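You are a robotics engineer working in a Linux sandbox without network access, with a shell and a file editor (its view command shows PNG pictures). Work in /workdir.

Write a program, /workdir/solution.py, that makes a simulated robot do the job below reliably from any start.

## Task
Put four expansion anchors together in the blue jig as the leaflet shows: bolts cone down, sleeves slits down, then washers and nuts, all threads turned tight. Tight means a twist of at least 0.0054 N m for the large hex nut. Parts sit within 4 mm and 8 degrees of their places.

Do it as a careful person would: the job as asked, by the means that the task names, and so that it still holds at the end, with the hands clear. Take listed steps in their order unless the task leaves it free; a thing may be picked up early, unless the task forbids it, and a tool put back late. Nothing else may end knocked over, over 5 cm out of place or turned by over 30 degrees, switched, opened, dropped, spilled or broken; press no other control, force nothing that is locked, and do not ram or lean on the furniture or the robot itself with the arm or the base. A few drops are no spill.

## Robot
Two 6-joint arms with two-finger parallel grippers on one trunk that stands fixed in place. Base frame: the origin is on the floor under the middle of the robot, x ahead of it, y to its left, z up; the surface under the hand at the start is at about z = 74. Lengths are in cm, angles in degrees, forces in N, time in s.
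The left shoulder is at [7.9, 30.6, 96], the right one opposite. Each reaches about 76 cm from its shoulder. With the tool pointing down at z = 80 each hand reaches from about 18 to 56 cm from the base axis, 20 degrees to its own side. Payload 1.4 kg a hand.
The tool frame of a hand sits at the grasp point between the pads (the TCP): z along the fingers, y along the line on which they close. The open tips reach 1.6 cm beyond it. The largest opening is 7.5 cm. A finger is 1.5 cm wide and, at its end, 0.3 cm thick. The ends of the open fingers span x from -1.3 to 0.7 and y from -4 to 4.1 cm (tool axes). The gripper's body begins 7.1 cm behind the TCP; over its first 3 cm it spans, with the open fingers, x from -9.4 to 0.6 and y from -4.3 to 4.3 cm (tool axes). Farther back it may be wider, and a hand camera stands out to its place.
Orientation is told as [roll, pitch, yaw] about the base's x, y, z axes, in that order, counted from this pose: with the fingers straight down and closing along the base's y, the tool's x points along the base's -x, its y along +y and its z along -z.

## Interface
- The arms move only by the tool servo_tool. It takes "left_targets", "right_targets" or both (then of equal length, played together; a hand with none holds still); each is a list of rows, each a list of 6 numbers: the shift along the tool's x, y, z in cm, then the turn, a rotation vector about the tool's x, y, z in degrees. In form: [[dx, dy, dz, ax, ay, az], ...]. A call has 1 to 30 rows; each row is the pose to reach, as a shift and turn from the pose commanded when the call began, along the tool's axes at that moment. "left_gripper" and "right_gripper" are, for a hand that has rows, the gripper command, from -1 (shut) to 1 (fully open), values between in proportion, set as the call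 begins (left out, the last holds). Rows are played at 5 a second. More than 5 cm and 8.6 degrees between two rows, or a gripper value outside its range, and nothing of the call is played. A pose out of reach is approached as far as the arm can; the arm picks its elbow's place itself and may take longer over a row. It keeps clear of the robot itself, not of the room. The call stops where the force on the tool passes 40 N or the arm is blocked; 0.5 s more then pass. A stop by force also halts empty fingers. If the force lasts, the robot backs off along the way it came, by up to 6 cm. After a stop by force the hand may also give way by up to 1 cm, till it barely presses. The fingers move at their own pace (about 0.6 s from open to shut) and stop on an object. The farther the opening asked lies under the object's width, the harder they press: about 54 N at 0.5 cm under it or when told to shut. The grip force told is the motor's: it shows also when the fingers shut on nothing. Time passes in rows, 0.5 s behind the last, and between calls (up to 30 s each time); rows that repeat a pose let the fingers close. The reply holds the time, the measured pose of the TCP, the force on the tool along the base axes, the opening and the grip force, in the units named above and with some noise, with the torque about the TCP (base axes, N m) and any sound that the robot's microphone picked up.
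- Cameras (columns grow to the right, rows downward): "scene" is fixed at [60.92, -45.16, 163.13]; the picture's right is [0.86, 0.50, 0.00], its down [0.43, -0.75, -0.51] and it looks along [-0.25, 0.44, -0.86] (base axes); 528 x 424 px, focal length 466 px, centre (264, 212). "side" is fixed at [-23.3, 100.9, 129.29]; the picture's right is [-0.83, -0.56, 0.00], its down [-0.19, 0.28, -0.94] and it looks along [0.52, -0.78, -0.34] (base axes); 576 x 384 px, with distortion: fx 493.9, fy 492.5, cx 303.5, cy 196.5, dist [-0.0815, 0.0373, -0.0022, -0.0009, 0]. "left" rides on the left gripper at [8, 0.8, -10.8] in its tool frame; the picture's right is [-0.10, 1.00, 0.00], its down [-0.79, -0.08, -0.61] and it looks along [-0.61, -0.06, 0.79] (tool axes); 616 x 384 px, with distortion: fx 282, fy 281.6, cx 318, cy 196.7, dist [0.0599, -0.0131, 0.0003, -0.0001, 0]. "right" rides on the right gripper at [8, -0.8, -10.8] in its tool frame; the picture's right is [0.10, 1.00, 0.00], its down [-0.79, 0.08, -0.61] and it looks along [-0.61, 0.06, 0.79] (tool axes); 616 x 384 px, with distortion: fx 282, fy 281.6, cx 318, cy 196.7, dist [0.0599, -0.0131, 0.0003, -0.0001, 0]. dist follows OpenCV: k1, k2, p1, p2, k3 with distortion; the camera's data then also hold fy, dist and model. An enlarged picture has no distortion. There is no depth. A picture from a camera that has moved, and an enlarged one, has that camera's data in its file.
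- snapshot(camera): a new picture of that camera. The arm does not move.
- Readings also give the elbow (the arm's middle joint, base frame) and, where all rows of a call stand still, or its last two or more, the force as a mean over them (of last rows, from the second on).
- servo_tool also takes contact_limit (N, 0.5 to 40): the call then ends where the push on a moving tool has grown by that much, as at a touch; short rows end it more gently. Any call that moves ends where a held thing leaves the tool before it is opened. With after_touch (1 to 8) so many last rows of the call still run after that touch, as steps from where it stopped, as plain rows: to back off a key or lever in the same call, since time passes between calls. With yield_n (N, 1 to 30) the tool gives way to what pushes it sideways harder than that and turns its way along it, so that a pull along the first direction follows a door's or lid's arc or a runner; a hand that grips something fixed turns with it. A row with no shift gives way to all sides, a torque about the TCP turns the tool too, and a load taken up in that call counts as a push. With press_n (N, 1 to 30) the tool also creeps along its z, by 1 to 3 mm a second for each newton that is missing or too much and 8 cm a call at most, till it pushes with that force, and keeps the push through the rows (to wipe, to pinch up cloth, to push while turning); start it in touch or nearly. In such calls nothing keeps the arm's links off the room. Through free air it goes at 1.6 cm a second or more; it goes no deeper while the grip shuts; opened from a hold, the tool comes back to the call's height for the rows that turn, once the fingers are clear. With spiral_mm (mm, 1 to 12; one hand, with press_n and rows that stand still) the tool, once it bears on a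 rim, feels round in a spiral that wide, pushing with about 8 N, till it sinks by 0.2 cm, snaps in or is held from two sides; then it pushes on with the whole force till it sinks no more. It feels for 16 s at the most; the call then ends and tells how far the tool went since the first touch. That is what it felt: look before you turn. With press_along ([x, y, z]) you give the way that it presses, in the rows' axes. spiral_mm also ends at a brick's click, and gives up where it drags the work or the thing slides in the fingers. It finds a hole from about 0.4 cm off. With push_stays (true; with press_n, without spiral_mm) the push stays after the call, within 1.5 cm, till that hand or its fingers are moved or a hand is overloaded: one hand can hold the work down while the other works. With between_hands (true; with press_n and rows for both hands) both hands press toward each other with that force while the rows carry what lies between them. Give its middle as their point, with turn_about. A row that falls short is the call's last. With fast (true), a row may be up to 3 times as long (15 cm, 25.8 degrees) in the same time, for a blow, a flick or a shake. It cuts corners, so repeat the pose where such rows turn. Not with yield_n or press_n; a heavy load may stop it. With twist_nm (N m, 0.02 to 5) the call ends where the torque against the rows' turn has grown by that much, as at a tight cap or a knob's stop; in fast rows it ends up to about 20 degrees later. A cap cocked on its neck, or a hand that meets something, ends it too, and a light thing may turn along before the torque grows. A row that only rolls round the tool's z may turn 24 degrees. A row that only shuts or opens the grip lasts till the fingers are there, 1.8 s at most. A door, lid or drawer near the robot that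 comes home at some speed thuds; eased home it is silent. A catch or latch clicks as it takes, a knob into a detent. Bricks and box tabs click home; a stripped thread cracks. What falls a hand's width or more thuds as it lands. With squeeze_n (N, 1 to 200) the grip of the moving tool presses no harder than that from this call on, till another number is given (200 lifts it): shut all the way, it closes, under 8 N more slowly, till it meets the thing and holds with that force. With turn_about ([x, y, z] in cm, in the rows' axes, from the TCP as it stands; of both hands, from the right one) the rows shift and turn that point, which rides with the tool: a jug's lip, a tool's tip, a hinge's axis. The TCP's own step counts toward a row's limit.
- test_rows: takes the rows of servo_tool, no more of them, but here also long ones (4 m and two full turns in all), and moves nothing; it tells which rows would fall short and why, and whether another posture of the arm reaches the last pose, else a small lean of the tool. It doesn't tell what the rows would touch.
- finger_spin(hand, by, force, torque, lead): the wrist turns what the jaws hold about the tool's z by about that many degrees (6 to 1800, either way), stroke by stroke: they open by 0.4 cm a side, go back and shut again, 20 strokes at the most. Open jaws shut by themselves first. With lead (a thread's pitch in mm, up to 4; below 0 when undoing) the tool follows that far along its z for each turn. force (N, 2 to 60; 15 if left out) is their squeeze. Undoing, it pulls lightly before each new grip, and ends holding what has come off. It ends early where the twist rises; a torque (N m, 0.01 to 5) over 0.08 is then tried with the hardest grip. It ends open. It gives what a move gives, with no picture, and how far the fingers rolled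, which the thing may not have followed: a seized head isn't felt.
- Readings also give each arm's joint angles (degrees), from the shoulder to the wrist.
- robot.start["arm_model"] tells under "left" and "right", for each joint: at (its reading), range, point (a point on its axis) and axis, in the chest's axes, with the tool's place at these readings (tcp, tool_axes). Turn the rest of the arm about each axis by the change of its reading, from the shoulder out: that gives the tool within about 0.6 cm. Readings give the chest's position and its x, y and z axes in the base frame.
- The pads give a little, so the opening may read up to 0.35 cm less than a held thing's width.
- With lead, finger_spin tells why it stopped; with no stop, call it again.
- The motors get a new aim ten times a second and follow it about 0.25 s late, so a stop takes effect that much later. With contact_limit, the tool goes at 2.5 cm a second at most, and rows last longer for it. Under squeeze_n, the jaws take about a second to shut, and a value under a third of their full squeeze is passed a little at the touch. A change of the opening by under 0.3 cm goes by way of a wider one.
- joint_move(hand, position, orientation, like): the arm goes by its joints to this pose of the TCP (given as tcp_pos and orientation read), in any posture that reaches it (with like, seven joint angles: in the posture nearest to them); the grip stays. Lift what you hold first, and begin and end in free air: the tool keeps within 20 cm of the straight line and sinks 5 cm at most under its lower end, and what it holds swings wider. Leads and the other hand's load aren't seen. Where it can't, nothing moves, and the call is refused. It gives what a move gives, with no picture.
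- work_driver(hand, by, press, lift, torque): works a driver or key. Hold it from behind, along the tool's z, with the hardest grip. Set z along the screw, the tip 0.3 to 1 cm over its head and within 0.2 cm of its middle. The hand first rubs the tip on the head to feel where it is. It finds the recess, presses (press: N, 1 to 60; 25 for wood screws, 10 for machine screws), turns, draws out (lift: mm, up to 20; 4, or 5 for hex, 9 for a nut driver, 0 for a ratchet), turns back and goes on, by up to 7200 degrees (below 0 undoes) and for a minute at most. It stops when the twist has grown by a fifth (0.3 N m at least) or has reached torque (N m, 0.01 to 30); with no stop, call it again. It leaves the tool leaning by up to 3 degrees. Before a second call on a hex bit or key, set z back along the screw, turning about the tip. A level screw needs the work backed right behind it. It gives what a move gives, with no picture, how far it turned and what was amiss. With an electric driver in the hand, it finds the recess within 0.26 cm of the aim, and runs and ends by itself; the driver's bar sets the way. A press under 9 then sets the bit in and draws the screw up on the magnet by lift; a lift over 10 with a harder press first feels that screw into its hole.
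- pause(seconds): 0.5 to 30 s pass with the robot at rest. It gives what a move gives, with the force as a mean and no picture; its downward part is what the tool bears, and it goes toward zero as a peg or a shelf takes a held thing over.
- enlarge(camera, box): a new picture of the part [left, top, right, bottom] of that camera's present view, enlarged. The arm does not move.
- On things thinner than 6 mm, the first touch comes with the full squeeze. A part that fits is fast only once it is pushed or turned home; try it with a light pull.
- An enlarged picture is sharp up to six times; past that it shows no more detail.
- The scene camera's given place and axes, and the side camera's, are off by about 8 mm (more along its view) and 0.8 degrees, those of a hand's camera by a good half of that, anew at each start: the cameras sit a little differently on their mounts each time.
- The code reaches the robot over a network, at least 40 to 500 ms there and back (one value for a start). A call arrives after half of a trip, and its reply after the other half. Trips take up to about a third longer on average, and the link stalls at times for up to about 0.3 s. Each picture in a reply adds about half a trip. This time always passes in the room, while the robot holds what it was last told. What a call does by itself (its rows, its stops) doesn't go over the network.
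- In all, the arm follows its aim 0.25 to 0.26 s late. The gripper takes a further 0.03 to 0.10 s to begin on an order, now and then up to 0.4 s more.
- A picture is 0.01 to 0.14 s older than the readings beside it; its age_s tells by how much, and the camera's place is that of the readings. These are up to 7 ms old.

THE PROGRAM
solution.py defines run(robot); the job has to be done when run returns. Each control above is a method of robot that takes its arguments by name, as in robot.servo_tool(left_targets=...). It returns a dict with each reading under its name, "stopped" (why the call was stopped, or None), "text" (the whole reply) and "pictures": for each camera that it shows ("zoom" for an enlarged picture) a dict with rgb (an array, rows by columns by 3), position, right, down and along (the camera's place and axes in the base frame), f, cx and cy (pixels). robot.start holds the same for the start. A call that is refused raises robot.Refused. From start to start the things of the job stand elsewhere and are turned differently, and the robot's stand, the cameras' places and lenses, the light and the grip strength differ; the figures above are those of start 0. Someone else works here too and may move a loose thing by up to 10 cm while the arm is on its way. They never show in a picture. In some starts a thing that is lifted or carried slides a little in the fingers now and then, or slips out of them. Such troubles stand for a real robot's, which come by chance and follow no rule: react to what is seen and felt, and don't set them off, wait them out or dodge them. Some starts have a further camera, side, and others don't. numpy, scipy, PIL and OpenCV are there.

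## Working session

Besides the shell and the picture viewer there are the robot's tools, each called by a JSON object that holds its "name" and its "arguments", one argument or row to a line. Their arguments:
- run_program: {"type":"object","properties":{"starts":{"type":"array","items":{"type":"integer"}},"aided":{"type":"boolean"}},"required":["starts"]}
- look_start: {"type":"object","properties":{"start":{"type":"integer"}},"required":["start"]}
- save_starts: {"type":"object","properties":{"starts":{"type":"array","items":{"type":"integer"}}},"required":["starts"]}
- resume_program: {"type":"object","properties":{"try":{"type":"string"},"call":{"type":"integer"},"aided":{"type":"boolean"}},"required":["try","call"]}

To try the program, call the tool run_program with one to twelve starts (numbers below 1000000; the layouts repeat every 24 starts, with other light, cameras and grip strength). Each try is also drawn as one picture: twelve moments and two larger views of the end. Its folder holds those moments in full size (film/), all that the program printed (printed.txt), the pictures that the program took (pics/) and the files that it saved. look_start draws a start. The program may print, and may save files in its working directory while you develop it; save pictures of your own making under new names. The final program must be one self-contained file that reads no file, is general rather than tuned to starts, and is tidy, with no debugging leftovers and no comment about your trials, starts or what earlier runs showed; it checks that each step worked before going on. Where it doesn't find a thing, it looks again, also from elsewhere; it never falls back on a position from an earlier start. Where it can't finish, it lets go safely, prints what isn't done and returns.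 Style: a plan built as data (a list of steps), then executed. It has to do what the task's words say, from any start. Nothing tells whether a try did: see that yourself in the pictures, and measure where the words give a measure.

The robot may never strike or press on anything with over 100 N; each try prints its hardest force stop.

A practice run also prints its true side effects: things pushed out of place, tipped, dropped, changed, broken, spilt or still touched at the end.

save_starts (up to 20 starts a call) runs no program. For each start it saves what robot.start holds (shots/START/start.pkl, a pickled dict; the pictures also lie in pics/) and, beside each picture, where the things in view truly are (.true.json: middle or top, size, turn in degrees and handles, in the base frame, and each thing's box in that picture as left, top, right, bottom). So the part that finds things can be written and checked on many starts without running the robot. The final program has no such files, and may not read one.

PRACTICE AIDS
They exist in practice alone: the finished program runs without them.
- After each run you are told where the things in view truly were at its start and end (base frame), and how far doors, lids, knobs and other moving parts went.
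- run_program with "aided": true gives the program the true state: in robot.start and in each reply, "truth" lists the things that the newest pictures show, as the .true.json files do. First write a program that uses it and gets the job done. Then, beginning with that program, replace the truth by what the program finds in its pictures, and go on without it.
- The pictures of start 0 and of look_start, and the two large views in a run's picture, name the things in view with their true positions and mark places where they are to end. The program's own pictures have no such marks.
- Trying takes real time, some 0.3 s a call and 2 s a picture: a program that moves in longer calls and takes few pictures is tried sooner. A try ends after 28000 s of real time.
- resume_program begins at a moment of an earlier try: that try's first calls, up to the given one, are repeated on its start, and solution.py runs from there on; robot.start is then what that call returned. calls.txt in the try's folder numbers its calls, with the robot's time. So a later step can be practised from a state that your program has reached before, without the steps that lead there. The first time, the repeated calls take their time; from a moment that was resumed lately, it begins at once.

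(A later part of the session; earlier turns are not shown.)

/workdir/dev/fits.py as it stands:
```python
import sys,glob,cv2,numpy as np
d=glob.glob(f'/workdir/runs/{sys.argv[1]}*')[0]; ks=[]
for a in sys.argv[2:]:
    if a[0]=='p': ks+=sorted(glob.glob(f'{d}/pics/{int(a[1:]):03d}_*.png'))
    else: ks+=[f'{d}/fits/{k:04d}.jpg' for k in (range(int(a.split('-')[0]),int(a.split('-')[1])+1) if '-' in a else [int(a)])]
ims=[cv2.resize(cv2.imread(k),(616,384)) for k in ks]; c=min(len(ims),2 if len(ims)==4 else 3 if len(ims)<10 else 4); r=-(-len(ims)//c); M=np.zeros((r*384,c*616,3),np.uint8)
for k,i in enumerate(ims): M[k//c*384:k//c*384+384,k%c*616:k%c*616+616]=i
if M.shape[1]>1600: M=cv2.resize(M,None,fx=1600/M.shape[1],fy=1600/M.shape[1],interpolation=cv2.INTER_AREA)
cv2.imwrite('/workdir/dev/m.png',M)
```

```bash
cd /workdir && cat dev/src/i_fitter.py
```

```text
# ------------------------------------------------------------------- fitting

BOLT_END = above(BOLT, 8.5)
# Sideways offsets (cm) of one try after another at getting a part onto its place.
TRIES = [(0, 0), (0, 0), (0.15, 0), (-0.15, 0), (0, 0.15), (0, -0.15)]


class Fitter(Scout):
    """Does the steps of the plan."""

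    def __init__(self, robot):
        super().__init__(robot)
        self.home = None            # where the jig stood
        self.failures = 0           # of the step at hand

    def fitter_of(self, kind):
        return self.left if kind == "bolt" else self.right

    # -- taking a part

    def choose(self, part, hole):
        """A grasp of a part and whether it can go from there straight to a hole."""
        choices = grasps(self.bench, self.arms, part)
        if not choices:
            raise Trouble(f"no hand can take the {part.kind} at {np.round(part.middle[:2])}")
        choices = choices[min(self.failures // 2, len(choices) - 1):]
        for grasp in choices[:8] if hole is not None else []:
            if grasp.cost < choices[0].cost + 1.0 and placing(
                    self.bench, grasp.arm, part.kind, inv(grasp.pose) @ part.pose, hole) is not None:
                return grasp, True
        return choices[0], False

    def pick(self, part, hole=None):
        """Takes up a part. Returns the arm and whether it can take the part straight to the hole."""
        bench, kind = self.bench, KINDS[part.kind]
        grasp, direct = self.choose(part, hole)
        for _ in range(3):
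            arm, before = grasp.arm, grasp.pose
            self.travel(arm, shifted(grasp.pose, Z * (grasp.clear + 4)), grasp.gap)
            self.find_part(arm, part)
            grasp, direct = self.choose(part, hole)
            far, turn = apart(before, grasp.pose)
            if grasp.arm is arm and far < 2.5 and turn < 12:
                break
        else:
            raise Trouble(f"the {part.kind} did not keep its place")
        low = shifted(grasp.pose, Z * (grasp.clear + 0.9))
        arm.line(low, 1.5, gap=grasp.gap)
        arm.settle(low, within=0.12, tries=2)
        held = inv(grasp.pose) @ part.pose
        before = part.middle
        if not self.examine(arm, part, 0.7, 6):
            raise Trouble(f"the {part.kind} was gone when the hand came near")
        pose = shifted(grasp.pose, part.middle - before)
        arm.line(shifted(pose, Z * 0.5), 0.8)
        arm.settle(shifted(pose, Z * 0.5), within=0.12, tries=2)
        arm.line(pose, 0.5)
        arm.settle(pose, within=0.12, tries=1)
        held = shifted(held, (inv(arm.tool) @ pose)[:3, 3] * (1, 0, 1))
        arm.grip(0, squeeze_n=kind.squeeze)
        if not -0.35 < arm.gap - kind.width < 0.12:
            gap = arm.gap
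            arm.grip(grasp.gap, squeeze_n=200)
            arm.line(low, 1.0)
            raise Trouble(f"the fingers shut to {gap:.2f} cm on the {part.kind}")
        bench.loose.remove(part)
        arm.load = Part(part.kind, held)
        arm.line(shifted(pose, Z * 3), 0.8, rest=0)
        self.check_load(arm)
        return arm, direct

    def find_part(self, arm, part):
        """Makes sure of a part's place from above it."""
        bench, view = self.bench, None
        tray = bench.tray_at(part.middle, 3.0)
        if tray:
            view = arm.look()
            fit = self.see(arm, view, tray)
            if fit:
                bench.move(tray, fit.pose)
        if self.examine(arm, part, 1.6, 9 if part.lying else 30):
            return
        if tray and not fit:
            self.find_again(arm, tray)
            if self.failures < 2:
                raise Trouble(f"the {tray.kind} was not seen where it had been")
        bench.loose.remove(part)
        self.missed = part.middle
        raise Trouble(f"the {part.kind} is no longer where it was")

    def feel(self, arm, view):
        """Measures how the part lies in the fingers."""
        shape, T = KINDS[arm.load.kind].shape, view.tool @ arm.load.pose
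        x, y, z = view.tool[:3, :3].T
        pads, best = apply(view.tool, (-0.3, 0, 1.0)), None
        for reach, angles in ((0.25, (0,)), (1.2, range(-30, 31, 3))):
            start = search(view, shape, [turned(T, pads, y * angle) for angle in angles], max(0.05, reach / 15),
                           reach * x, reach * z)[1]
            guess = T if best is None else start
            fit = Fit(view, shape, guess, doubt(guess, pads, (2.5 * y, 0.7 * x, 0.7 * z), (0.2 * x, 0.2 * z, 0.04 * y)),
                      start=start)
            if best is None or fit.score > best.score + 0.05:
                best = fit
            if best.score > 0.8:
                break
        if best.score < 0.5:
            raise Trouble(f"the {arm.load.kind} does not show in the fingers")
        arm.load.pose = inv(view.tool) @ best.pose

    def release(self, arm):
        """Opens the fingers and raises them clear of the part."""
        top, kind = apply(arm.tool, arm.load.hull)[:, 2].max(), KINDS[arm.load.kind]
        arm.load = None
        arm.grip(kind.width + 1.4, squeeze_n=200)
        arm.line(shifted(arm.tool, Z * (top + 2.5 - apply(arm.tool, PAD)[:, 2].min())), 1.2)

    # -- moving a part to a handier place

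    def set_down(self, arm, lying, keep_out=()):
        """Puts the held part on a free spot of the table, handy for the arm that fits such parts."""
        bench, part = self.bench, arm.load
        kind, fitter = KINDS[part.kind], self.fitter_of(part.kind)
        spots = table_cells(1.5).reshape(-1, 3)
        spots = spots[(spots[:, 0] > max(bench.front + 5, 24)) & (abs(spots[:, 1]) < 36)]
        areas = [block(tray.pose, 0, 0, *TRAY_HALF[tray.kind], 1) for tray in bench.trays]
        space = beside(spots, np.vstack([bench.blocks(floors=False), *areas, *keep_out])).min(1)
        space -= kind.length / 2 if lying else kind.radius
        costs = (0.5 * np.maximum(4.5 - space, 0) ** 2 + 0.02 * np.linalg.norm(spots - arm.place, axis=1)
                 + 0.15 * np.maximum(np.linalg.norm((spots - fitter.base)[:, :2], axis=1) - 42, 0)
                 + 0.3 * np.maximum(np.linalg.norm((spots - arm.base)[:, :2], axis=1) - 47, 0))
        blocks, balls = bench.blocks(), hand_balls(kind.width + 1.4)

        def resting(spot, yaw):
            return lying_pose(part.kind, (*spot[:2], TABLE + kind.radius), yaw) if lying else flat(*spot[:2], yaw)

        def choices():
            for spot in spots[np.argsort(costs)[:400:3]]:
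                facing = bearing(spot - (fitter if lying else arm).base)
                for turn in (0, 30, -30, 60, -60, 90, -90):
                    if lying:
                        yield resting(spot, facing + turn + 180)
                    else:
                        yield resting(spot, facing + turn - bearing(-inv(part.pose)[:3, 0]))

        for goal in choices():
            T = goal @ inv(part.pose)
            if room(T, balls, blocks) > 0.2 and arm.ease(T) > 3 and arm.ease(shifted(T, Z * 4)) > 0:
                break
        else:
            raise Trouble(f"there is no free spot for the {part.kind}")
        self.travel(arm, shifted(T, Z * 3))
        self.feel(arm, arm.look(apply(arm.tool, part.hull), 0.8))
        T = frame(T[:3, :3], goal[:3, 3] - T[:3, :3] @ part.pose[:3, 3]) if lying else self.upright(T, part, goal[:3, 3])
        T = shifted(T, Z * (TABLE - apply(T, part.hull)[:, 2].min()))
        arm.line(shifted(T, Z * 0.8), 1.0)
        arm.line(shifted(T, -Z * 0.4), 0.4)
        self.check_load(arm)
        laid = Part(part.kind, arm.tool @ part.pose)
        laid.pose = resting(laid.middle, bearing(laid.pose[:3, 2 if lying else 0]))
        self.release(arm)
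        self.missed = laid.middle
        if self.examine(arm, laid, 1.6, 9 if lying else 30):
            bench.loose.append(laid)

    @staticmethod
    def upright(T, part, at):
        """The tool pose nearest to T that stands a held part upright at a point."""
        pose = T @ part.pose
        axis = pose[:3, 2]
        tilt = unit(np.cross(axis, Z) + 1e-9) * math.degrees(math.acos(min(axis[2], 1.0)))
        return shifted(turned(T, pose[:3, 3], tilt), at - pose[:3, 3])

    # -- putting a part in its place

    def bolt_end(self, view, jig, hole):
        """The middle of the upper end of the bolt in a hole, or None."""
        T = jig @ frame(p=(HOLES[hole], 0, KINDS["bolt"].seat))
        start = search(view, BOLT_END, [T], 0.04, 0.9 * X, 0.9 * Y)[1]
        fit = Fit(view, BOLT_END, start, [0.1, 0.1, 0, 0.3, 0.3, 0.03])
        return apply(fit.pose, Z * KINDS["bolt"].length) if fit.score > GOOD and fit.count > 14 else None

    def hover(self, arm, pose):
        """From the pose at the mouth, the one above it from which the camera sees the bolt's end."""
        part = arm.load
        kind, sight = KINDS[part.kind], apply(pose, part.pose[:3, 3] - arm.mount[:3, 3]) - pose[:3, 3]
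        if part.kind == "bolt":
            aside = np.zeros(3)
        elif pose[2, 0] > 0.35:
            aside = 3.3 * pose[:3, 1]
        else:
            slope = norm(sight[:2]) / (kind.hover - sight[2])
            aside = unit(sight * (1, 1, 0)) * max(0.0, kind.radius + 0.75 - kind.hover * slope)
        return shifted(pose, Z * kind.hover + aside)

    def aim(self, arm, hole):
        """Lines the held part up over its place. Returns the tool pose at the mouth, and the jig's pose."""
        part = arm.load
        for _ in range(3):
            pose = placing(self.bench, arm, part.kind, part.pose, hole)
            if pose is None:
                raise Trouble(f"the {arm.side} hand cannot bring the {part.kind} upright to its place")
            self.travel(arm, self.hover(arm, pose))
            jig = self.see_jig(arm)
            for _ in range(2):
                mouth, hull = apply(jig, (HOLES[hole], 0, mouth_height(part.kind))), apply(arm.tool, part.hull)
                view = arm.look(hull if part.kind == "bolt" else np.vstack([hull, mouth + drum(0.9, 0, 0)]), 0.5)
                self.feel(arm, view)
                end = mouth if part.kind == "bolt" else self.bolt_end(
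                    view.without([apply(view.tool, part.hull)], 0.05), jig, hole)
                pose = self.upright(view.tool, part, mouth if end is None else end)
                far, turn = apart(view.tool, self.hover(arm, pose))
                if turn > 8:
                    break
                if end is not None and far < 0.8 and turn < 2.5:
                    return pose, jig
                arm.line(shifted(self.hover(arm, pose), Z * 0.5 * (end is None)), 1.0)
        raise Trouble(f"the {part.kind} could not be lined up with its place")

    def lower(self, arm, pose, depth):
        """Goes down from the mouth by a depth. Returns how far the hand followed."""
        arm.line(shifted(pose, -Z * depth), 0.4)
        self.check_load(arm)
        return pose[2, 3] - arm.place[2]

    def slide_on(self, arm, pose, axis):
        """Takes a bolt, sleeve or washer down from its mouth to its seat, which lies on `axis`."""
        name = arm.load.kind
        depth = mouth_height(name) - KINDS[name].seat
        if self.lower(arm, pose, 1.45) < 0.65:
            return False
        if name == "washer":
            return True
        pose = shifted(pose, (axis - apply(pose, arm.load.place)) * (1, 1, 0))
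        if name == "sleeve":
            arm.line(shifted(pose, -Z * (BOLT_TIP - 0.5)), 1.0, rest=0)
        for radius in (0.15, 0.3, 0.45):
            if self.lower(arm, pose, depth) > depth - 0.7:
                return True
            arm.play([shifted(pose, radius * level(angle) - Z * (depth - 0.5)) for angle in range(0, 400, 40)])
        return self.lower(arm, pose, depth) > depth - 0.7

    def start_thread(self, arm, pose):
        """Presses the nut on the bolt and gives it a first turn. A light pull tells whether it has taken."""
        end = apply(pose, arm.load.place)
        self.lower(arm, pose, 0.8)
        poses = [turned(pose, end, -Z * angle) for angle in range(8, FIRST_TURN + 1, 8)]
        arm.play([shifted(T, -Z * 0.8) for T in poses + poses[-1:]])
        pose = poses[-1]
        arm.line(shifted(pose, Z * 1.7), 0.35)
        self.check_load(arm)
        nut, drop = apply(arm.tool, arm.load.place), BOLT_TIP - KINDS["washer"].seat
        view = arm.look(np.vstack([end + drum(1.2, -drop, 0), nut + drum(1.1, 0, 1)]), 0.3)
        view = view.without([apply(view.tool, arm.load.hull), nut + drum(0.6, -2.5, 0)], 0.05)
        stays, follows = (search(view, WASHER, [flat(*nut[:2], 0, z - drop)], 0.04, 0.2 * X, 0.2 * Y)[0]
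                          for z in (end[2], nut[2]))
        if follows > stays:
            self.lower(arm, pose, 0.2)
        return follows > stays

    def put(self, arm, hole):
        """Puts the held part in its place and looks whether it sits there."""
        kind = arm.load.kind
        for offset in TRIES:
            pose, jig = self.aim(arm, hole)
            pose = shifted(pose, (*offset, 0))
            arm.line(shifted(pose, Z * 0.4), 0.8)
            arm.settle(shifted(pose, Z * 0.4), arm.load.place, within=0.06)
            if (self.start_thread(arm, pose) if kind == "nut"
                    else self.slide_on(arm, pose, apply(jig, (HOLES[hole], 0, 0)))):
                break
            arm.line(shifted(frame(arm.tool[:3, :3], pose[:3, 3]) if kind != "nut" else arm.tool, Z * 1.5), 0.8)
        else:
            raise Trouble(f"the {kind} did not go onto its place")
        self.release(arm)
        self.missed = self.bench.hole(hole)
        if kind != "nut" and not self.seated(arm, kind, hole, jig):
            raise Trouble(f"the {kind} does not sit in its place")
        self.bench.fitted[hole].append(kind)

    def seated(self, arm, kind, hole, jig):
        """Whether a bolt, sleeve or washer shows at its seat."""
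        view = arm.look(apply(jig, (HOLES[hole], 0, BOLT_TIP)) + drum(1.2, -2, 0), 0.7)
        end = self.bolt_end(view, jig, hole)
        if end is None or kind == "bolt":
            return end is not None
        shape = above(KINDS[kind].shape, KINDS[kind].length - 1.0)
        view = view.without([end + drum(0.58, -1.1, 0)], 0.03)
        start = search(view, shape, [flat(*end[:2], 0, end[2] - BOLT_TIP + KINDS[kind].seat)], 0.04, 0.2 * X, 0.2 * Y)[1]
        return Fit(view, shape, start, [0.3, 0.3, 0, 0.08, 0.08, 0.05]).score > 0.5

    def fit(self, kind, hole):
        """Fits one part: takes it, by way of a handier spot if need be, and puts it in its place."""
        bench = self.bench
        for _ in range(4):
            arm = next((arm for arm in self.arms if arm.load), None)
            if arm:
                lying = kind in ("bolt", "sleeve") and abs(arm.load.pose[2, 2]) < 0.85 and arm.load.pose[0, 2] > 0
                if self.failures % 3 == 2 or placing(bench, arm, kind, arm.load.pose, hole) is None:
                    self.set_down(arm, lying)
                    continue
                return self.put(arm, hole)
            self.hunt(kind, 1, (0, 50, -50))
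            if not bench.parts(kind):
                raise Trouble(f"no {kind} was found")
            self.pick(min(bench.parts(kind), key=lambda part: part.middle[1]), hole)
        raise Trouble(f"the {kind} did not come to its place")

    # -- running a nut down

    def read_nut(self, arm, hole, height):
        """The pose of the nut on an anchor, expected at a height, and the depth of the bolt's end in it."""
        at = self.bench.hole(hole, height)
        view = arm.look(at + drum(1.1, 0, 1), 0.9)
        start = search(view, nut_shape, [flat(*at[:2], yaw, at[2]) for yaw in range(0, 60, 6)], 0.05, 0.8 * X, 0.8 * Y)[1]
        fit = Fit(view, nut_shape, start, [1, 1, 5, 0.3, 0.3, 0.1])
        if fit.score < GOOD:
            raise Trouble("the nut does not show on its anchor")
        return fit.pose, tip_depth(view, fit.pose)

    def tighten(self, hole):
        """Runs a nut down until the twist rises and the bolt's end is level with it, then turns it hard."""
        bench, seat = self.bench, KINDS["nut"].seat
        held = frame(attitude(0).T, (0, 0, TIP + 0.4))
        choices = [(arm, placing(bench, arm, "nut", held, hole)) for arm in (self.right, self.left)]
        arm, pose = next(((arm, pose) for arm, pose in choices if pose is not None), (None, None))
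        if arm is None:
            raise Trouble("no hand reaches the nut")
        heading, height, stiff = bearing(-pose[:3, 0]), BOLT_TIP - 0.06, False
        self.travel(arm, shifted(pose, Z * 2.5), 3.4)
        self.see_jig(arm)
        for _ in range(10):
            nut, depth = self.read_nut(arm, hole, height)
            R = attitude(heading + wrap(yaw_of(nut) - heading, 60))
            pose = frame(R, nut[:3, 3] + Z * (0.4 + TIP))
            arm.line(shifted(pose, Z * 1.2), 1.0, rest=0, gap=3.4)
            arm.line(pose, 0.6)
            arm.settle(pose, within=0.1, tries=2)
            if stiff and depth < 0.17:
                break
            arm.take(self.robot.finger_spin(hand=arm.side, by=600, lead=10 * PITCH, torque=0.03))
            arm.resume()
            stiff = "twist" in arm.text
            height = seat if stiff else max(seat, height - PITCH * 600 / 360)
            arm.line(shifted(arm.tool, Z * 2), 1.0, gap=3.4)
        else:
            raise Trouble("the nut did not come down")
        arm.grip(0, squeeze_n=200)
        poses = [turned(shifted(pose, -Z * 1.5), nut[:3, 3], -Z * angle) for angle in range(0, 91, 6)]
        arm.line(poses[0], 0.5)
        arm.play(poses + poses[-1:])
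        arm.line(shifted(poses[-1], Z * 1.5), 0.5)
        arm.grip(3.4)
        arm.line(shifted(poses[-1], Z * 4), 1.0)
        if self.read_nut(arm, hole, seat)[1] > 0.17:
            raise Trouble("the nut is not down")

    # -- sliding the jig

    def slide(self, goals):
        """Slides the jig to one of some goals, after clearing its way."""
        bench, arm = self.bench, self.left
        for _ in range(6):
            for way, parts in jig_routes(bench, arm, goals(bench.jig.pose)):
                grip = jig_grip(bench, arm, way)
                if grip is not None:
                    break
            else:
                raise Trouble("there is no way for the jig")
            if not parts:
                break
            lane = [block(flat(*state), 0, 0, JIG_LENGTH / 2, JIG_WIDTH / 2, 0) for state in way]
            self.set_down(self.pick(parts[0])[0], parts[0].lying, lane)
        self.travel(arm, shifted(bench.jig.pose @ grip, Z * 9), FULL_GAP)
        jig = self.see_jig(arm)
        pose = flat(*jig[:2, 3], yaw_of(jig), jig[2, 3]) @ grip
        arm.line(shifted(pose, Z * 3), 1.5, rest=0)
        arm.line(pose, 0.8)
        arm.settle(pose, within=0.12, tries=3)
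        arm.grip(0, squeeze_n=200)
        if abs(arm.gap - JIG_WIDTH) < 0.4:
            arm.lag, push = np.zeros(3), np.zeros(3)
            height = jig[2, 3] + 0.5
            arm.play([flat(*state, height) @ grip for state in np.repeat(way, 2, 0)[:-1] / 2 + np.repeat(way, 2, 0)[1:] / 2]
                     + [flat(*way[-1], height) @ grip] * 2)
            for _ in range(4):
                now = arm.tool @ inv(grip)
                miss = np.r_[way[-1, :2] - now[:2, 3], wrap(way[-1, 2] - yaw_of(now))]
                if norm(miss * (1, 1, 0.2)) < 0.7:
                    break
                push = np.clip(push + 0.8 * miss, (-3, -3, -12), (3, 3, 12))
                arm.line(flat(*(way[-1] + push), height) @ grip, 0.6, rest=2)
            bench.jig = Thing("jig", bench.jig.pose)
            bench.move(bench.jig, arm.tool @ inv(grip))
            arm.resume()
            arm.line(arm.tool, rest=2)
        arm.grip(FULL_GAP)
        arm.line(shifted(arm.tool, Z * 9), 1.5)
        self.see_jig(arm)
        if norm((bench.jig.place - flat(*way[-1])[:3, 3])[:2]) > 2.2 or abs(wrap(yaw_of(bench.jig.pose) - way[-1, 2])) > 10:
            raise Trouble("the jig did not come along")

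    def fetch_jig(self):
        """Brings the jig before the robot, where both hands reach all its holes."""
        bench = self.bench

        def goals(jig):
            turns = [wrap(90 - yaw_of(jig), 180) + more for more in (-180, 0, 180)]
            return [(0.08 * abs(x - 29) + 0.1 * abs(y + 3), x, y, turn)
                    for x in range(25, 36) for y in (-7, -5, -3, -1) for turn in turns if abs(turn) < 170]

        x, y = bench.jig.place[:2]
        if self.home is None:
            self.home = bench.jig.pose
        if not (25 < x < 35 and -8 < y < 0 and abs(wrap(yaw_of(bench.jig.pose) - 90, 180)) < 12):
            self.slide(goals)
        if yaw_of(bench.jig.pose) < 0:
            bench.jig, self.home = Thing("jig", bench.jig.pose @ flat(0, 0, 180, 0)), self.home @ flat(0, 0, 180, 0)
        for arm, count in ((self.left, 2), (self.right, 4)):
            self.circle(arm, bench.jig, count, rough=False)
            self.calibrate(arm)

    def return_jig(self):
        """Slides the jig back to where it stood."""
        def goals(jig):
            turn = wrap(yaw_of(self.home) - yaw_of(jig))
            return [(0.3 * math.hypot(dx, dy) + 0.05 * abs(more), self.home[0, 3] + dx, self.home[1, 3] + dy, turn + more)
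                    for dx, dy, more in itertools.product((-1.5, 0, 1.5), (-1.5, 0, 1.5), (-8, 0, 8))]

        far, turn = apart(self.bench.jig.pose, self.home)
        if far > 3 or turn > 15:
            self.slide(goals)

    def inspect(self):
        """Looks whether all four anchors stand in the jig with their nuts down."""
        for hole in range(len(HOLES)):
            at = self.bench.hole(hole, BOLT_TIP)
            if not self.face(self.left, at, 20):
                raise Trouble("an anchor is out of sight")
            if self.read_nut(self.left, hole, KINDS["nut"].seat)[1] > 0.2:
                raise Trouble("a nut is not down")

    # -- after trouble

    def recover(self):
        """Frees the fingers of whatever they hold but should not."""
        for arm in self.arms:
            if not arm.load and not arm.resting and arm.gap > 0.7:
                arm.grip(min(arm.gap + 1.0, FULL_GAP), squeeze_n=200)

    def withdraw(self):
        """Lays down what is held and takes the hands away."""
        for arm in self.arms:
            if arm.load:
                self.set_down(arm, arm.load.kind in ("bolt", "sleeve") and arm.load.pose[0, 2] > 0.5)
        for arm in self.arms:
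            self.rest(arm)
```

{"name": "run_program", "arguments": {
  "starts": [0],
  "aided": true
}}

```text
start 0: the program ran to its end; ended at 364 s after 138 calls; force stops 0; side effects: none; picture: runs/016_start0/film.png
truly, at the start (base frame, cm): blue anchor jig middle [38.5, 7.4, 75.7], turned 14.0 degrees; large cone bolt middle [40.1, 31.3, 76.0], turned 4.0 degrees; long slit sleeve middle [51.8, -16.1, 77.7], turned -90.0 degrees; large washer middle [45.8, -16.1, 75.4], turned -90.0 degrees; large cone bolt middle [44.6, 31.6, 76.0], turned -176.0 degrees; long slit sleeve middle [51.8, -20.7, 77.7], turned -70.0 degrees; large washer middle [45.8, -20.7, 75.4], turned -90.0 degrees; large cone bolt middle [48.9, 31.9, 76.0], turned 4.0 degrees; long slit sleeve middle [51.8, -25.3, 77.7], turned -50.0 degrees; large washer middle [45.8, -25.3, 75.4], turned -90.0 degrees; large cone bolt middle [53.3, 32.2, 76.0], turned 4.0 degrees; long slit sleeve middle [51.8, -29.9, 77.7], turned -30.0 degrees; large washer middle [45.8, -29.9, 75.4], turned -90.0 degrees; large hex nut middle [43.3, -36.4, 74.5], turned -78.0 degrees; large hex nut middle [35.8, -8.5, 74.5], turned 117.0 degrees; large hex nut middle [34.5, -28.7, 74.5], turned -110.0 degrees
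truly, at the end (base frame, cm): blue anchor jig middle [38.5, 7.4, 75.7], turned 14.0 degrees; large cone bolt middle [40.1, 31.3, 76.0], turned 4.0 degrees; long slit sleeve middle [51.8, -16.1, 77.7], turned -90.0 degrees; large washer middle [45.8, -16.1, 75.4], turned -90.0 degrees; large cone bolt middle [44.6, 31.6, 76.0], turned -176.0 degrees; long slit sleeve middle [51.8, -20.7, 77.7], turned -70.0 degrees; large washer middle [45.8, -20.7, 75.4], turned -90.0 degrees; large cone bolt middle [48.9, 31.9, 76.0], turned 4.0 degrees; long slit sleeve middle [51.8, -25.3, 77.7], turned -50.0 degrees; large washer middle [45.8, -25.3, 75.4], turned -90.0 degrees; large cone bolt middle [53.3, 32.2, 76.0], turned 4.0 degrees; long slit sleeve middle [51.8, -29.9, 77.7], turned -30.0 degrees; large washer middle [45.8, -29.9, 75.4], turned -90.0 degrees; large hex nut middle [43.3, -36.4, 74.5], turned -78.0 degrees; large hex nut middle [35.8, -8.5, 74.5], turned 117.0 degrees; large hex nut middle [34.5, -28.7, 74.5], turned -110.0 degrees
fetch jig: the fingers shut to 2.09 cm on the nut
fetch jig: the fingers shut to 2.09 cm on the nut
fetch jig: the nut did not keep its place
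fetch jig: the nut did not keep its place
fetch jig: the nut did not keep its place
fetch jig: the nut did not keep its place
fetch jig: the nut did not keep its place
fetch jig: the nut did not keep its place
calls 138 sim 364 real 366 cpu 67
```

```bash
cd /workdir && cut -c1-220 runs/016_start0/log.txt | head -190
```

```text
   0     0s ===== step 0 ('survey',) real 0 cpu 1
   2     0s fit#1 find_fingers<survey 0.99 n134 at [ 0.13  0.04 -0.1 ] yaw 0 tilt 0.2 s0.62
   2     0s fit#2 find_fingers<survey 0.99 n227 at [ 0.13  0.05 -0.08] yaw 0 tilt 0.3 s0.62
   4     0s fit#3 find_fingers<survey 0.99 n134 at [-0.11  0.43 -0.17] yaw -0 tilt 0.1 s0.64
   4     0s fit#4 find_fingers<survey 0.98 n224 at [-0.1   0.43 -0.15] yaw -0 tilt 0.0 s0.64
   4     0s fly right [ 28. -39.  98.]h-20l-0
   5     5s fly left [35.26 22.   94.82]h-0l-0 0.40
   7     9s fit#5 spot_jig<survey 0.89 n259 at [39.23  6.33 78.17] yaw 17 tilt 3.5 s0.64
   7     9s fly left [33.72 46.   93.69]h-0l10 0.40
   9    13s fly left [38.81 22.   91.53]h-0l22 0.40
  11    17s fly left [39.03  4.69 90.16]h-50l28 0.40
  13    21s fly left [32.   12.53 94.33]h-90l5 0.40
  15    25s fit#6 spot_jig<survey 0.97 n286 at [37.7   6.52 77.22] yaw -163 tilt 4.2 s0.64
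  15    25s circle left jig@[37.7   6.52 77.4 ] 5
  15    25s  fly left [35.1   8.45 94.52]h-36l-0 0.40
  17    29s  fit#7 refit<see 0.91 n294 at [37.79  6.43 77.21] yaw -162 tilt 3.6 s0.56
  17    29s  fly left [34.73  5.23 94.52]h24l-0 0.40
  19    33s  fit#8 refit<see 0.79 n141 at [38.11  6.54 77.02] yaw -162 tilt 1.8 s0.39
  19    33s  fly left [38.07  9.74 94.52]h-96l-0 0.40
  21    39s  fit#9 refit<see 0.94 n294 at [37.59  6.35 77.2 ] yaw -163 tilt 3.9 s0.54
  21    39s  fly left [28.57 13.28 90.6 ]h-36l30 0.40
  23    44s  fit#10 refit<see 0.87 n268 at [37.83  6.42 77.57] yaw -165 tilt 4.5 s0.51
  23    44s  fly left [34.49  1.27 93.69]h59l10 0.40
  25    50s  fit#11 refit<see 0.91 n255 at [37.55  6.67 76.75] yaw -163 tilt 2.8 s0.45
  25    50s calibrate -> (([38.18  8.32 77.4 ]h14l-0), [1.11 3.24 1.42 0.19 1.35])
  25    50s fit#12 refit<see 1.00 n128 at [46.43 32.66 73.77] yaw 4 tilt 0.3 s0.63
  25    50s fit#13 refit<see 0.92 n66 at [ 45.02 -22.55  73.98] yaw -0 tilt 0.0 s0.35
  25    50s fit#14 refit<see 1.00 n135 at [46.38 32.49 73.51] yaw 4 tilt 0.7 s0.58
  25    50s fit#15 refit<see 0.00 n0 at [ 43. -25.  74.] yaw -6 tilt 0.0 s0.15
  25    50s fit#16 refit<see 1.00 n110 at [46.5  32.76 74.01] yaw 4 tilt 0.2 s0.57
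  25    50s fit#17 refit<see 1.00 n25 at [ 45.39 -22.53  73.98] yaw -0 tilt 0.0 s0.25
  25    50s fit#18 refit<see 0.00 n0 at [44.   33.94 74.  ] yaw -6 tilt 0.0 s0.15
  25    50s fit#19 refit<see 0.95 n115 at [ 45.47 -22.72  74.21] yaw -0 tilt 0.4 s0.52
  25    50s fit#20 refit<see 0.00 n0 at [44.  30.5 74. ] yaw -6 tilt 0.0 s0.15
  25    50s fit#21 refit<see 0.91 n68 at [ 45.48 -22.71  74.04] yaw -0 tilt 0.3 s0.36
  25    50s circle left bolt tray@[46.5 33.  74. ] 3
  25    50s  fly left [43.27 32.76 91.12]h4l-0 0.40
  27    61s  fit#22 refit<see 1.00 n103 at [46.31 32.7  73.99] yaw 4 tilt 0.2 s0.54
  27    61s  fly left [45.09 30.08 91.12]h64l-0 0.40
  29    66s  fit#23 refit<see 1.00 n113 at [46.17 32.79 74.08] yaw 4 tilt 1.2 s0.56
  29    66s  fly left [44.68 35.68 91.12]h-56l-0 0.40
  31    71s  fit#24 refit<see 0.99 n115 at [46.15 32.6  74.13] yaw 4 tilt 1.2 s0.57
  31    71s calibrate -> (([38.37  8.31 77.4 ]h15l-0, [46.52 32.68 74.  ]h-175l-0, [ 45.77 -22.48  74.  ]h-179l-0), [0.93 3.81 1.63 1.1  1.69 2.43 4.38 1.33 1.11 3.64 3.22])
  31    71s circle right sleeve tray@[ 45.77 -22.48  74.  ] 5
  31    71s  fly left [28. 39. 98.]h20l-0
  32    80s  fly right [ 42.58 -23.09  91.12]h11l-0 0.40
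  34    83s  fit#25 refit<see 0.96 n120 at [ 45.76 -23.16  74.15] yaw -3 tilt 0.5 s0.53
  34    83s  fly right [ 44.7  -25.54  91.12]h71l-0 0.40
  36    88s  fit#26 refit<see 0.95 n103 at [ 45.64 -23.11  74.21] yaw -3 tilt 0.3 s0.46
  36    88s  fly right [ 43.65 -20.03  91.12]h-49l-0 0.40
  38    93s  fit#27 refit<see 0.96 n121 at [ 45.77 -23.36  74.22] yaw -3 tilt 0.3 s0.54
  38    93s  fly right [ 34.6 -24.6  87.2]h11l30 0.40
  40    98s  fit#28 refit<see 0.91 n142 at [ 45.97 -23.08  74.11] yaw -3 tilt 1.3 s0.54
  40    98s  fly right [ 47.43 -28.41  90.29]h106l10 0.40
  42   104s  fit#29 refit<see 0.93 n115 at [ 45.59 -23.19  74.14] yaw -3 tilt 1.5 s0.48
  42   104s calibrate -> (([ 45.68 -22.59  74.  ]h-179l-0), [0.63 1.08 2.15 0.62 1.19])
  42   104s hunt nut 4
  42   104s  fly right [41.8  -1.54 87.9 ]h38l8 0.40
  44   110s  scan 0.14[ 56.5  -13.75]
  45   110s  fit#30 examine<spot 0.14 n138 at [ 56.34 -14.01  74.  ] yaw 49 tilt 0.0 s0.14
  45   110s  fly right [27.74 -0.7  88.33]h53l-0 0.40
  47   114s  scan 0.67[35.25 -8.  ] 0.60[27.75 -5.75] 0.30[17.5   1.75] 0.27[15.    1.25]
  48   114s  fit#31 examine<spot 0.91 n132 at [35.39 -8.02 73.94] yaw -2 tilt 0.2 s0.64
  49   114s  fit#32 examine<spot 0.93 n132 at [27.61 -5.9  73.98] yaw 31 tilt 0.1 s0.60
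  50   114s  fit#33 examine<spot 0.14 n138 at [17.57  1.48 74.  ] yaw 31 tilt 0.0 s0.12
  51   114s  fit#34 examine<spot 0.15 n138 at [14.93  0.29 74.  ] yaw 23 tilt 0.1 s0.14
  51   114s  fly right [53.27 -2.86 86.23]h30l24 0.40
  53   122s  scan
  53   122s  fly right [ 42.91 -24.32  88.33]h9l-0 0.40
  55   126s  scan 0.54[ 43.25 -36.  ] 0.17[ 55. -32.] 0.13[ 53. -11.] 0.13[ 69.5 -38.5]
  56   126s  fit#35 examine<spot 0.88 n138 at [ 43.32 -36.    73.91] yaw 43 tilt 0.2 s0.48
  57   126s  fit#36 examine<spot 0.26 n132 at [ 54.47 -31.88  74.4 ] yaw -14 tilt 0.0 s0.21
  58   126s  fit#37 examine<spot 0.25 n138 at [ 53.93 -11.86  74.  ] yaw -24 tilt 0.0 s0.14
  59   126s  fit#38 examine<spot 0.06 n138 at [ 69.56 -38.41  74.  ] yaw 6 tilt 0.0 s0.10
  59   126s  fly right [ 26.95 -24.53  88.33]h15l-0 0.40
  61   133s  scan 0.55[ 34.25 -28.25] 0.38[ 17.5 -14. ] 0.33[17.5  -9.75] 0.28[17.25 -7.5 ]
  62   133s  fit#39 examine<spot 0.91 n138 at [ 34.2  -28.31  73.94] yaw 11 tilt 0.1 s0.58
  62   133s ===== step 1 ('fetch_jig',) real 167 cpu 30
  62   133s slide function
  62   133s  pick nut@[27.61 -5.9  74.48]
  62   133s   choose -> (grasp(right [27.33 -6.07 75.78]h31l-0 gap 3.5 cost 0.3), False)
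  62   133s   fly right [27.33 -6.07 80.58]h31l-0 3.50
  64   139s   fit#40 examine<find_part 0.83 n138 at [27.48 -6.06 74.02] yaw 31 tilt 0.2 s0.50
  64   139s   choose -> (grasp(right [27.21 -6.22 75.82]h31l-0 gap 3.5 cost 0.0), False)
  67   143s   fit#41 examine<pick 0.99 n138 at [27.46 -6.08 74.06] yaw 31 tilt 0.3 s0.51
  70   148s   grip 0.0 -> 2.09 at [27.22 -6.23 75.85] lag [-0.14 -0.08 -0.25]
  71   150s   grip 3.5 -> 3.56 at [27.24 -6.33 75.85] lag [-0.14 -0.08 -0.25]
  72   152s PRINT fetch jig: the fingers shut to 2.09 cm on the nut
  73   153s grip 4.6 -> 4.58 at [27.06 -6.52 77.07] lag [-0.14 -0.08 -0.25]
  73   153s slide function
  73   153s  pick nut@[27.46 -6.08 74.56]
  73   153s   choose -> (grasp(right [27.18 -6.24 75.86]h31l-0 gap 3.5 cost 0.0), False)
  73   153s   fly right [27.18 -6.24 80.66]h31l-0 3.50
  75   157s   fit#42 examine<find_part 0.83 n138 at [27.42 -6.03 74.07] yaw 31 tilt 0.2 s0.50
  75   157s   choose -> (grasp(right [27.15 -6.2  75.87]h31l-0 gap 3.5 cost 0.0), False)
  78   161s   fit#43 examine<pick 0.97 n138 at [27.43 -6.07 74.09] yaw 31 tilt 0.3 s0.48
  81   166s   grip 0.0 -> 2.09 at [27.15 -6.14 75.84] lag [-0.07  0.03 -0.2 ]
  82   167s   grip 3.5 -> 3.45 at [27.24 -6.26 75.83] lag [-0.07  0.03 -0.2 ]
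  83   169s PRINT fetch jig: the fingers shut to 2.09 cm on the nut
  84   171s grip 4.5 -> 4.48 at [27.17 -6.12 77.32] lag [-0.07  0.03 -0.2 ]
  84   171s slide function
  84   171s  pick nut@[27.43 -6.07 74.59]
  84   171s   choose -> (grasp(left [27.42 -5.75 75.89]h-89l-0 gap 3.5 cost 0.3), False)
  84   171s   fly right [ 28. -39.  98.]h-20l-0
  85   177s   fly left [27.42 -5.75 80.69]h-89l-0 3.50
  87   182s   fit#44 examine<find_part 0.85 n132 at [27.97 -5.55 74.12] yaw 31 tilt 0.0 s0.47
  87   182s   choose -> (grasp(right [27.69 -5.72 75.92]h31l-0 gap 3.5 cost 0.3), False)
  87   182s   fly left [28. 39. 98.]h20l-0
  88   190s   fly right [27.69 -5.72 80.72]h31l-0 3.50
  90   194s   fit#45 examine<find_part 0.81 n132 at [27.43 -5.98 74.11] yaw 31 tilt 0.1 s0.51
  90   194s   choose -> (grasp(left [27.42 -5.66 75.91]h-89l-0 gap 3.5 cost 0.3), False)
  90   194s   fly right [ 28. -39.  98.]h-20l-0
  91   200s   fly left [27.42 -5.66 80.71]h-89l-0 3.50
  93   206s   fit#46 examine<find_part 0.89 n132 at [27.97 -5.52 74.11] yaw 31 tilt 0.0 s0.45
  93   206s   choose -> (grasp(right [27.69 -5.68 75.91]h31l-0 gap 3.5 cost 0.3), False)
  93   206s PRINT fetch jig: the nut did not keep its place
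  94   209s grip 4.5 -> 4.51 at [27.35 -5.55 80.96] lag [0. 0. 0.]
  94   209s slide function
  94   209s  pick nut@[27.97 -5.52 74.61]
  94   209s   choose -> (grasp(right [27.69 -5.68 75.91]h31l-0 gap 3.5 cost 0.3), False)
  94   209s   fly left [28. 39. 98.]h20l-0
  95   216s   fly right [27.69 -5.68 80.71]h31l-0 3.50
  97   220s   fit#47 examine<find_part 0.80 n138 at [27.42 -6.   74.12] yaw 31 tilt 0.2 s0.52
  97   220s   choose -> (grasp(left [27.41 -5.67 75.92]h-89l-0 gap 3.5 cost 0.3), False)
  97   220s   fly right [ 28. -39.  98.]h-20l-0
  98   226s   fly left [27.41 -5.67 80.72]h-89l-0 3.50
 100   232s   fit#48 examine<find_part 0.87 n132 at [27.97 -5.5  74.11] yaw 31 tilt 0.0 s0.46
 100   232s   choose -> (grasp(right [27.69 -5.67 75.91]h31l-0 gap 3.5 cost 0.3), False)
 100   232s   fly left [28. 39. 98.]h20l-0
 101   239s   fly right [27.69 -5.67 80.71]h31l-0 3.50
 103   244s   fit#49 examine<find_part 0.81 n138 at [27.39 -5.98 74.1 ] yaw 31 tilt 0.1 s0.52
 103   244s   choose -> (grasp(left [27.38 -5.66 75.9 ]h-89l-0 gap 3.5 cost 0.3), False)
 103   244s PRINT fetch jig: the nut did not keep its place
 104   247s grip 4.5 -> 4.49 at [27.74 -5.63 80.7 ] lag [0. 0. 0.]
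 104   247s slide function
 104   247s  pick nut@[27.39 -5.98 74.6 ]
 104   247s   choose -> (grasp(left [27.1  -5.83 75.9 ]h-29l-0 gap 3.5 cost 0.3), False)
 104   247s   fly right [ 28. -39.  98.]h-20l-0
 105   253s   fly left [27.1  -5.83 80.7 ]h-29l-0 3.50
 107   258s   fit#50 examine<find_part 0.82 n132 at [27.96 -5.52 74.11] yaw 31 tilt 0.1 s0.56
 107   258s   choose -> (grasp(left [27.95 -5.19 75.91]h-89l-0 gap 3.5 cost 0.3), False)
 107   258s   fly left [27.95 -5.19 80.71]h-89l-0 3.50
 109   263s   fit#51 examine<find_part 0.87 n132 at [27.86 -5.61 74.13] yaw 31 tilt 0.0 s0.44
 109   263s   choose -> (grasp(left [27.58 -5.46 75.93]h-29l-0 gap 3.5 cost 0.3), False)
 109   263s   fly left [27.58 -5.46 80.73]h-29l-0 3.50
 111   268s   fit#52 examine<find_part 0.83 n132 at [28.04 -5.45 74.14] yaw 31 tilt 0.1 s0.52
 111   268s   choose -> (grasp(left [28.03 -5.13 75.94]h-89l-0 gap 3.5 cost 0.3), False)
 111   268s PRINT fetch jig: the nut did not keep its place
 112   271s grip 4.5 -> 4.51 at [27.47 -5.58 80.81] lag [0. 0. 0.]
 112   271s slide function
 112   271s  pick nut@[28.04 -5.45 74.64]
 112   271s   choose -> (grasp(left [28.03 -5.13 75.94]h-89l-0 gap 3.5 cost 0.3), False)
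 112   271s   fly left [28.03 -5.13 80.74]h-89l-0 3.50
 114   276s   fit#53 examine<find_part 0.88 n138 at [27.86 -5.61 74.14] yaw 31 tilt 0.0 s0.44
 114   276s   choose -> (grasp(left [27.57 -5.45 75.94]h-29l-0 gap 3.5 cost 0.3), False)
 114   276s   fly left [27.57 -5.45 80.74]h-29l-0 3.50
 116   280s   fit#54 examine<find_part 0.85 n132 at [28.03 -5.48 74.14] yaw 31 tilt 0.1 s0.52
 116   280s   choose -> (grasp(left [28.02 -5.15 75.94]h-89l-0 gap 3.5 cost 0.3), False)
 116   280s   fly left [28.02 -5.15 80.74]h-89l-0 3.50
 118   285s   fit#55 examine<find_part 0.89 n132 at [27.88 -5.63 74.15] yaw 31 tilt 0.0 s0.43
 118   285s   choose -> (grasp(left [27.6  -5.47 75.95]h-29l-0 gap 3.5 cost 0.3), False)
 118   285s PRINT fetch jig: the nut did not keep its place
 119   288s grip 4.5 -> 4.50 at [28.01 -5.07 80.77] lag [0. 0. 0.]
 119   288s slide function
 119   288s  pick nut@[27.88 -5.63 74.65]
 119   288s   choose -> (grasp(right [27.89 -5.95 75.95]h91l-0 gap 3.5 cost 0.3), False)
 119   288s   fly left [28. 39. 98.]h20l-0
 120   295s   fly right [27.89 -5.95 80.75]h91l-0 3.50
 122   300s   fit#56 examine<find_part 0.81 n138 at [27.39 -5.97 74.13] yaw 31 tilt 0.2 s0.54
 122   300s   choose -> (grasp(left [27.11 -5.82 75.93]h-29l-0 gap 3.5 cost 0.3), False)
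 122   300s   fly right [ 28. -39.  98.]h-20l-0
 123   306s   fly left [27.11 -5.82 80.73]h-29l-0 3.50
 125   312s   fit#57 examine<find_part 0.83 n132 at [28.   -5.52 74.11] yaw 31 tilt 0.1 s0.55
 125   312s   choose -> (grasp(right [28.   -5.85 75.91]h91l-0 gap 3.5 cost 0.3), False)
 125   312s   fly left [28. 39. 98.]h20l-0
 126   319s   fly right [28.   -5.85 80.71]h91l-0 3.50
 128   324s   fit#58 examine<find_part 0.82 n138 at [27.4  -6.01 74.1 ] yaw 31 tilt 0.2 s0.55
 128   324s   choose -> (grasp(left [27.11 -5.85 75.9 ]h-29l-0 gap 3.5 cost 0.3), False)
 128   324s PRINT fetch jig: the nut did not keep its place
 129   327s grip 4.4 -> 4.49 at [27.92 -5.97 80.7 ] lag [0. 0. 0.]
 129   327s slide function
 129   327s  pick nut@[27.4  -6.01 74.6 ]
 129   327s   choose -> (grasp(left [27.11 -5.85 75.9 ]h-29l-0 gap 3.5 cost 0.3), False)
 129   327s   fly right [ 28. -39.  98.]h-20l-0
 130   334s   fly left [27.11 -5.85 80.7 ]h-29l-0 3.50
 132   339s   fit#59 examine<find_part 0.83 n132 at [28.   -5.5  74.11] yaw 31 tilt 0.1 s0.53
 132   339s   choose -> (grasp(right [28.01 -5.82 75.91]h91l-0 gap 3.5 cost 0.3), False)
 132   339s   fly left [28. 39. 98.]h20l-0
 133   346s   fly right [28.01 -5.82 80.71]h91l-0 3.50
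 135   351s   fit#60 examine<find_part 0.83 n138 at [27.4  -5.99 74.11] yaw 31 tilt 0.2 s0.54
```

View /workdir/runs/016_start0/film.png

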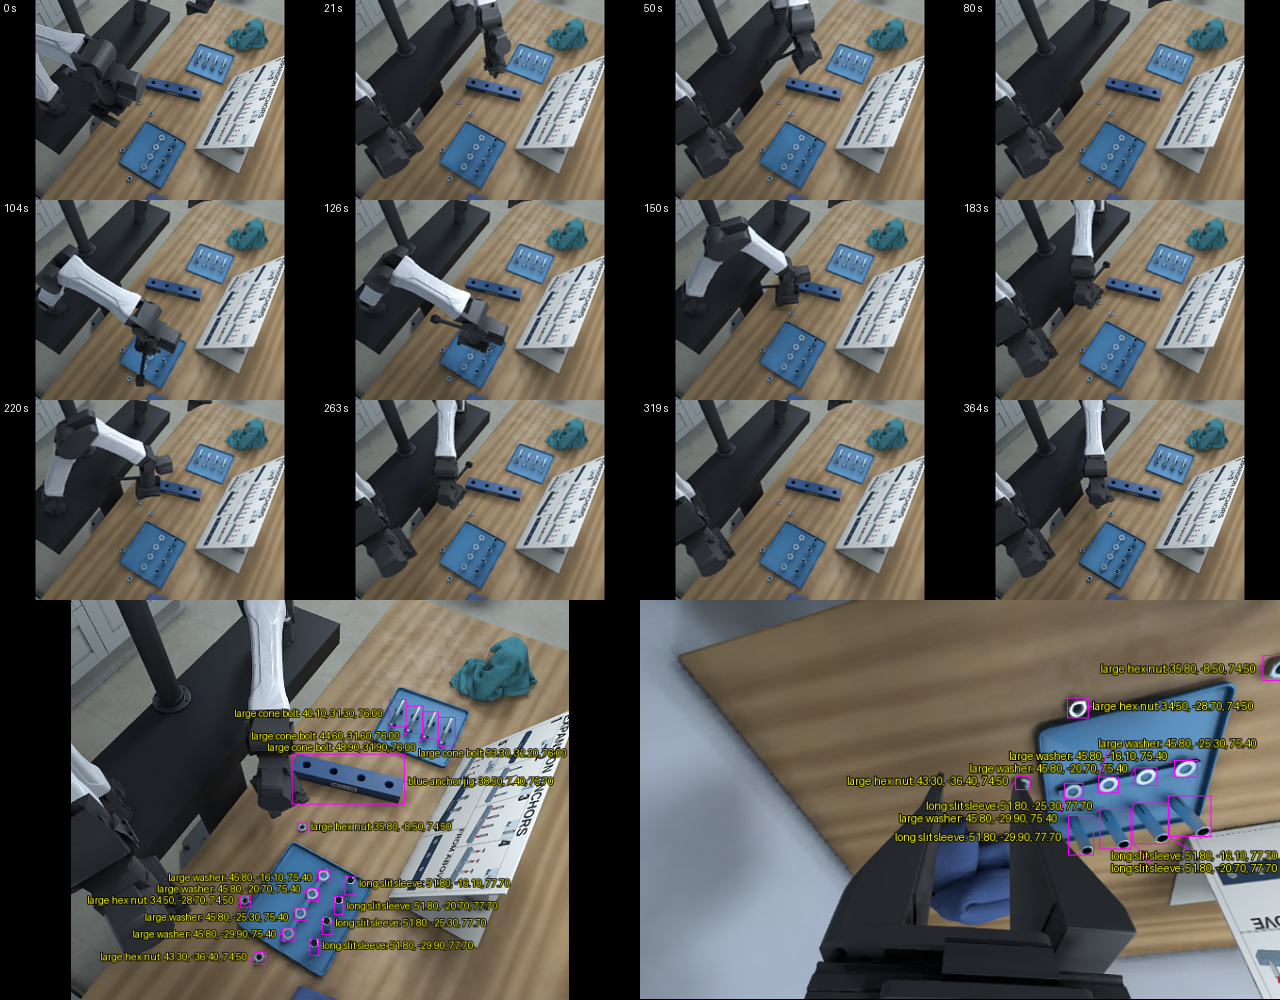

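```bash
cd /workdir && python3 dev/fits.py 016_start0 31 32 35 39 40 41 43 44 && ls runs/016_start0/ runs/016_start0/film | head -40; sed -n 66,76p runs/016_start0/calls.txt | cut -c1-300
```

```text
runs/016_start0/:
calls.txt
ck00.pkl
ck01.pkl
ck03.pkl
film
film.png
fits
log.txt
pics
printed.txt
solution.py

runs/016_start0/film:
00_0s.png
01_21s.png
02_50s.png
03_80s.png
04_104s.png
05_126s.png
06_150s.png
07_183s.png
08_220s.png
09_263s.png
10_319s.png
11_364s.png
66 143.0 s servo_tool
67 143.3 s enlarge
68 145.1 s servo_tool
69 146.5 s servo_tool
70 148.3 s servo_tool
71 150.1 s servo_tool
72 151.5 s servo_tool
73 153.1 s servo_tool
74 156.8 s servo_tool
75 157.2 s enlarge
76 159.6 s servo_tool
```

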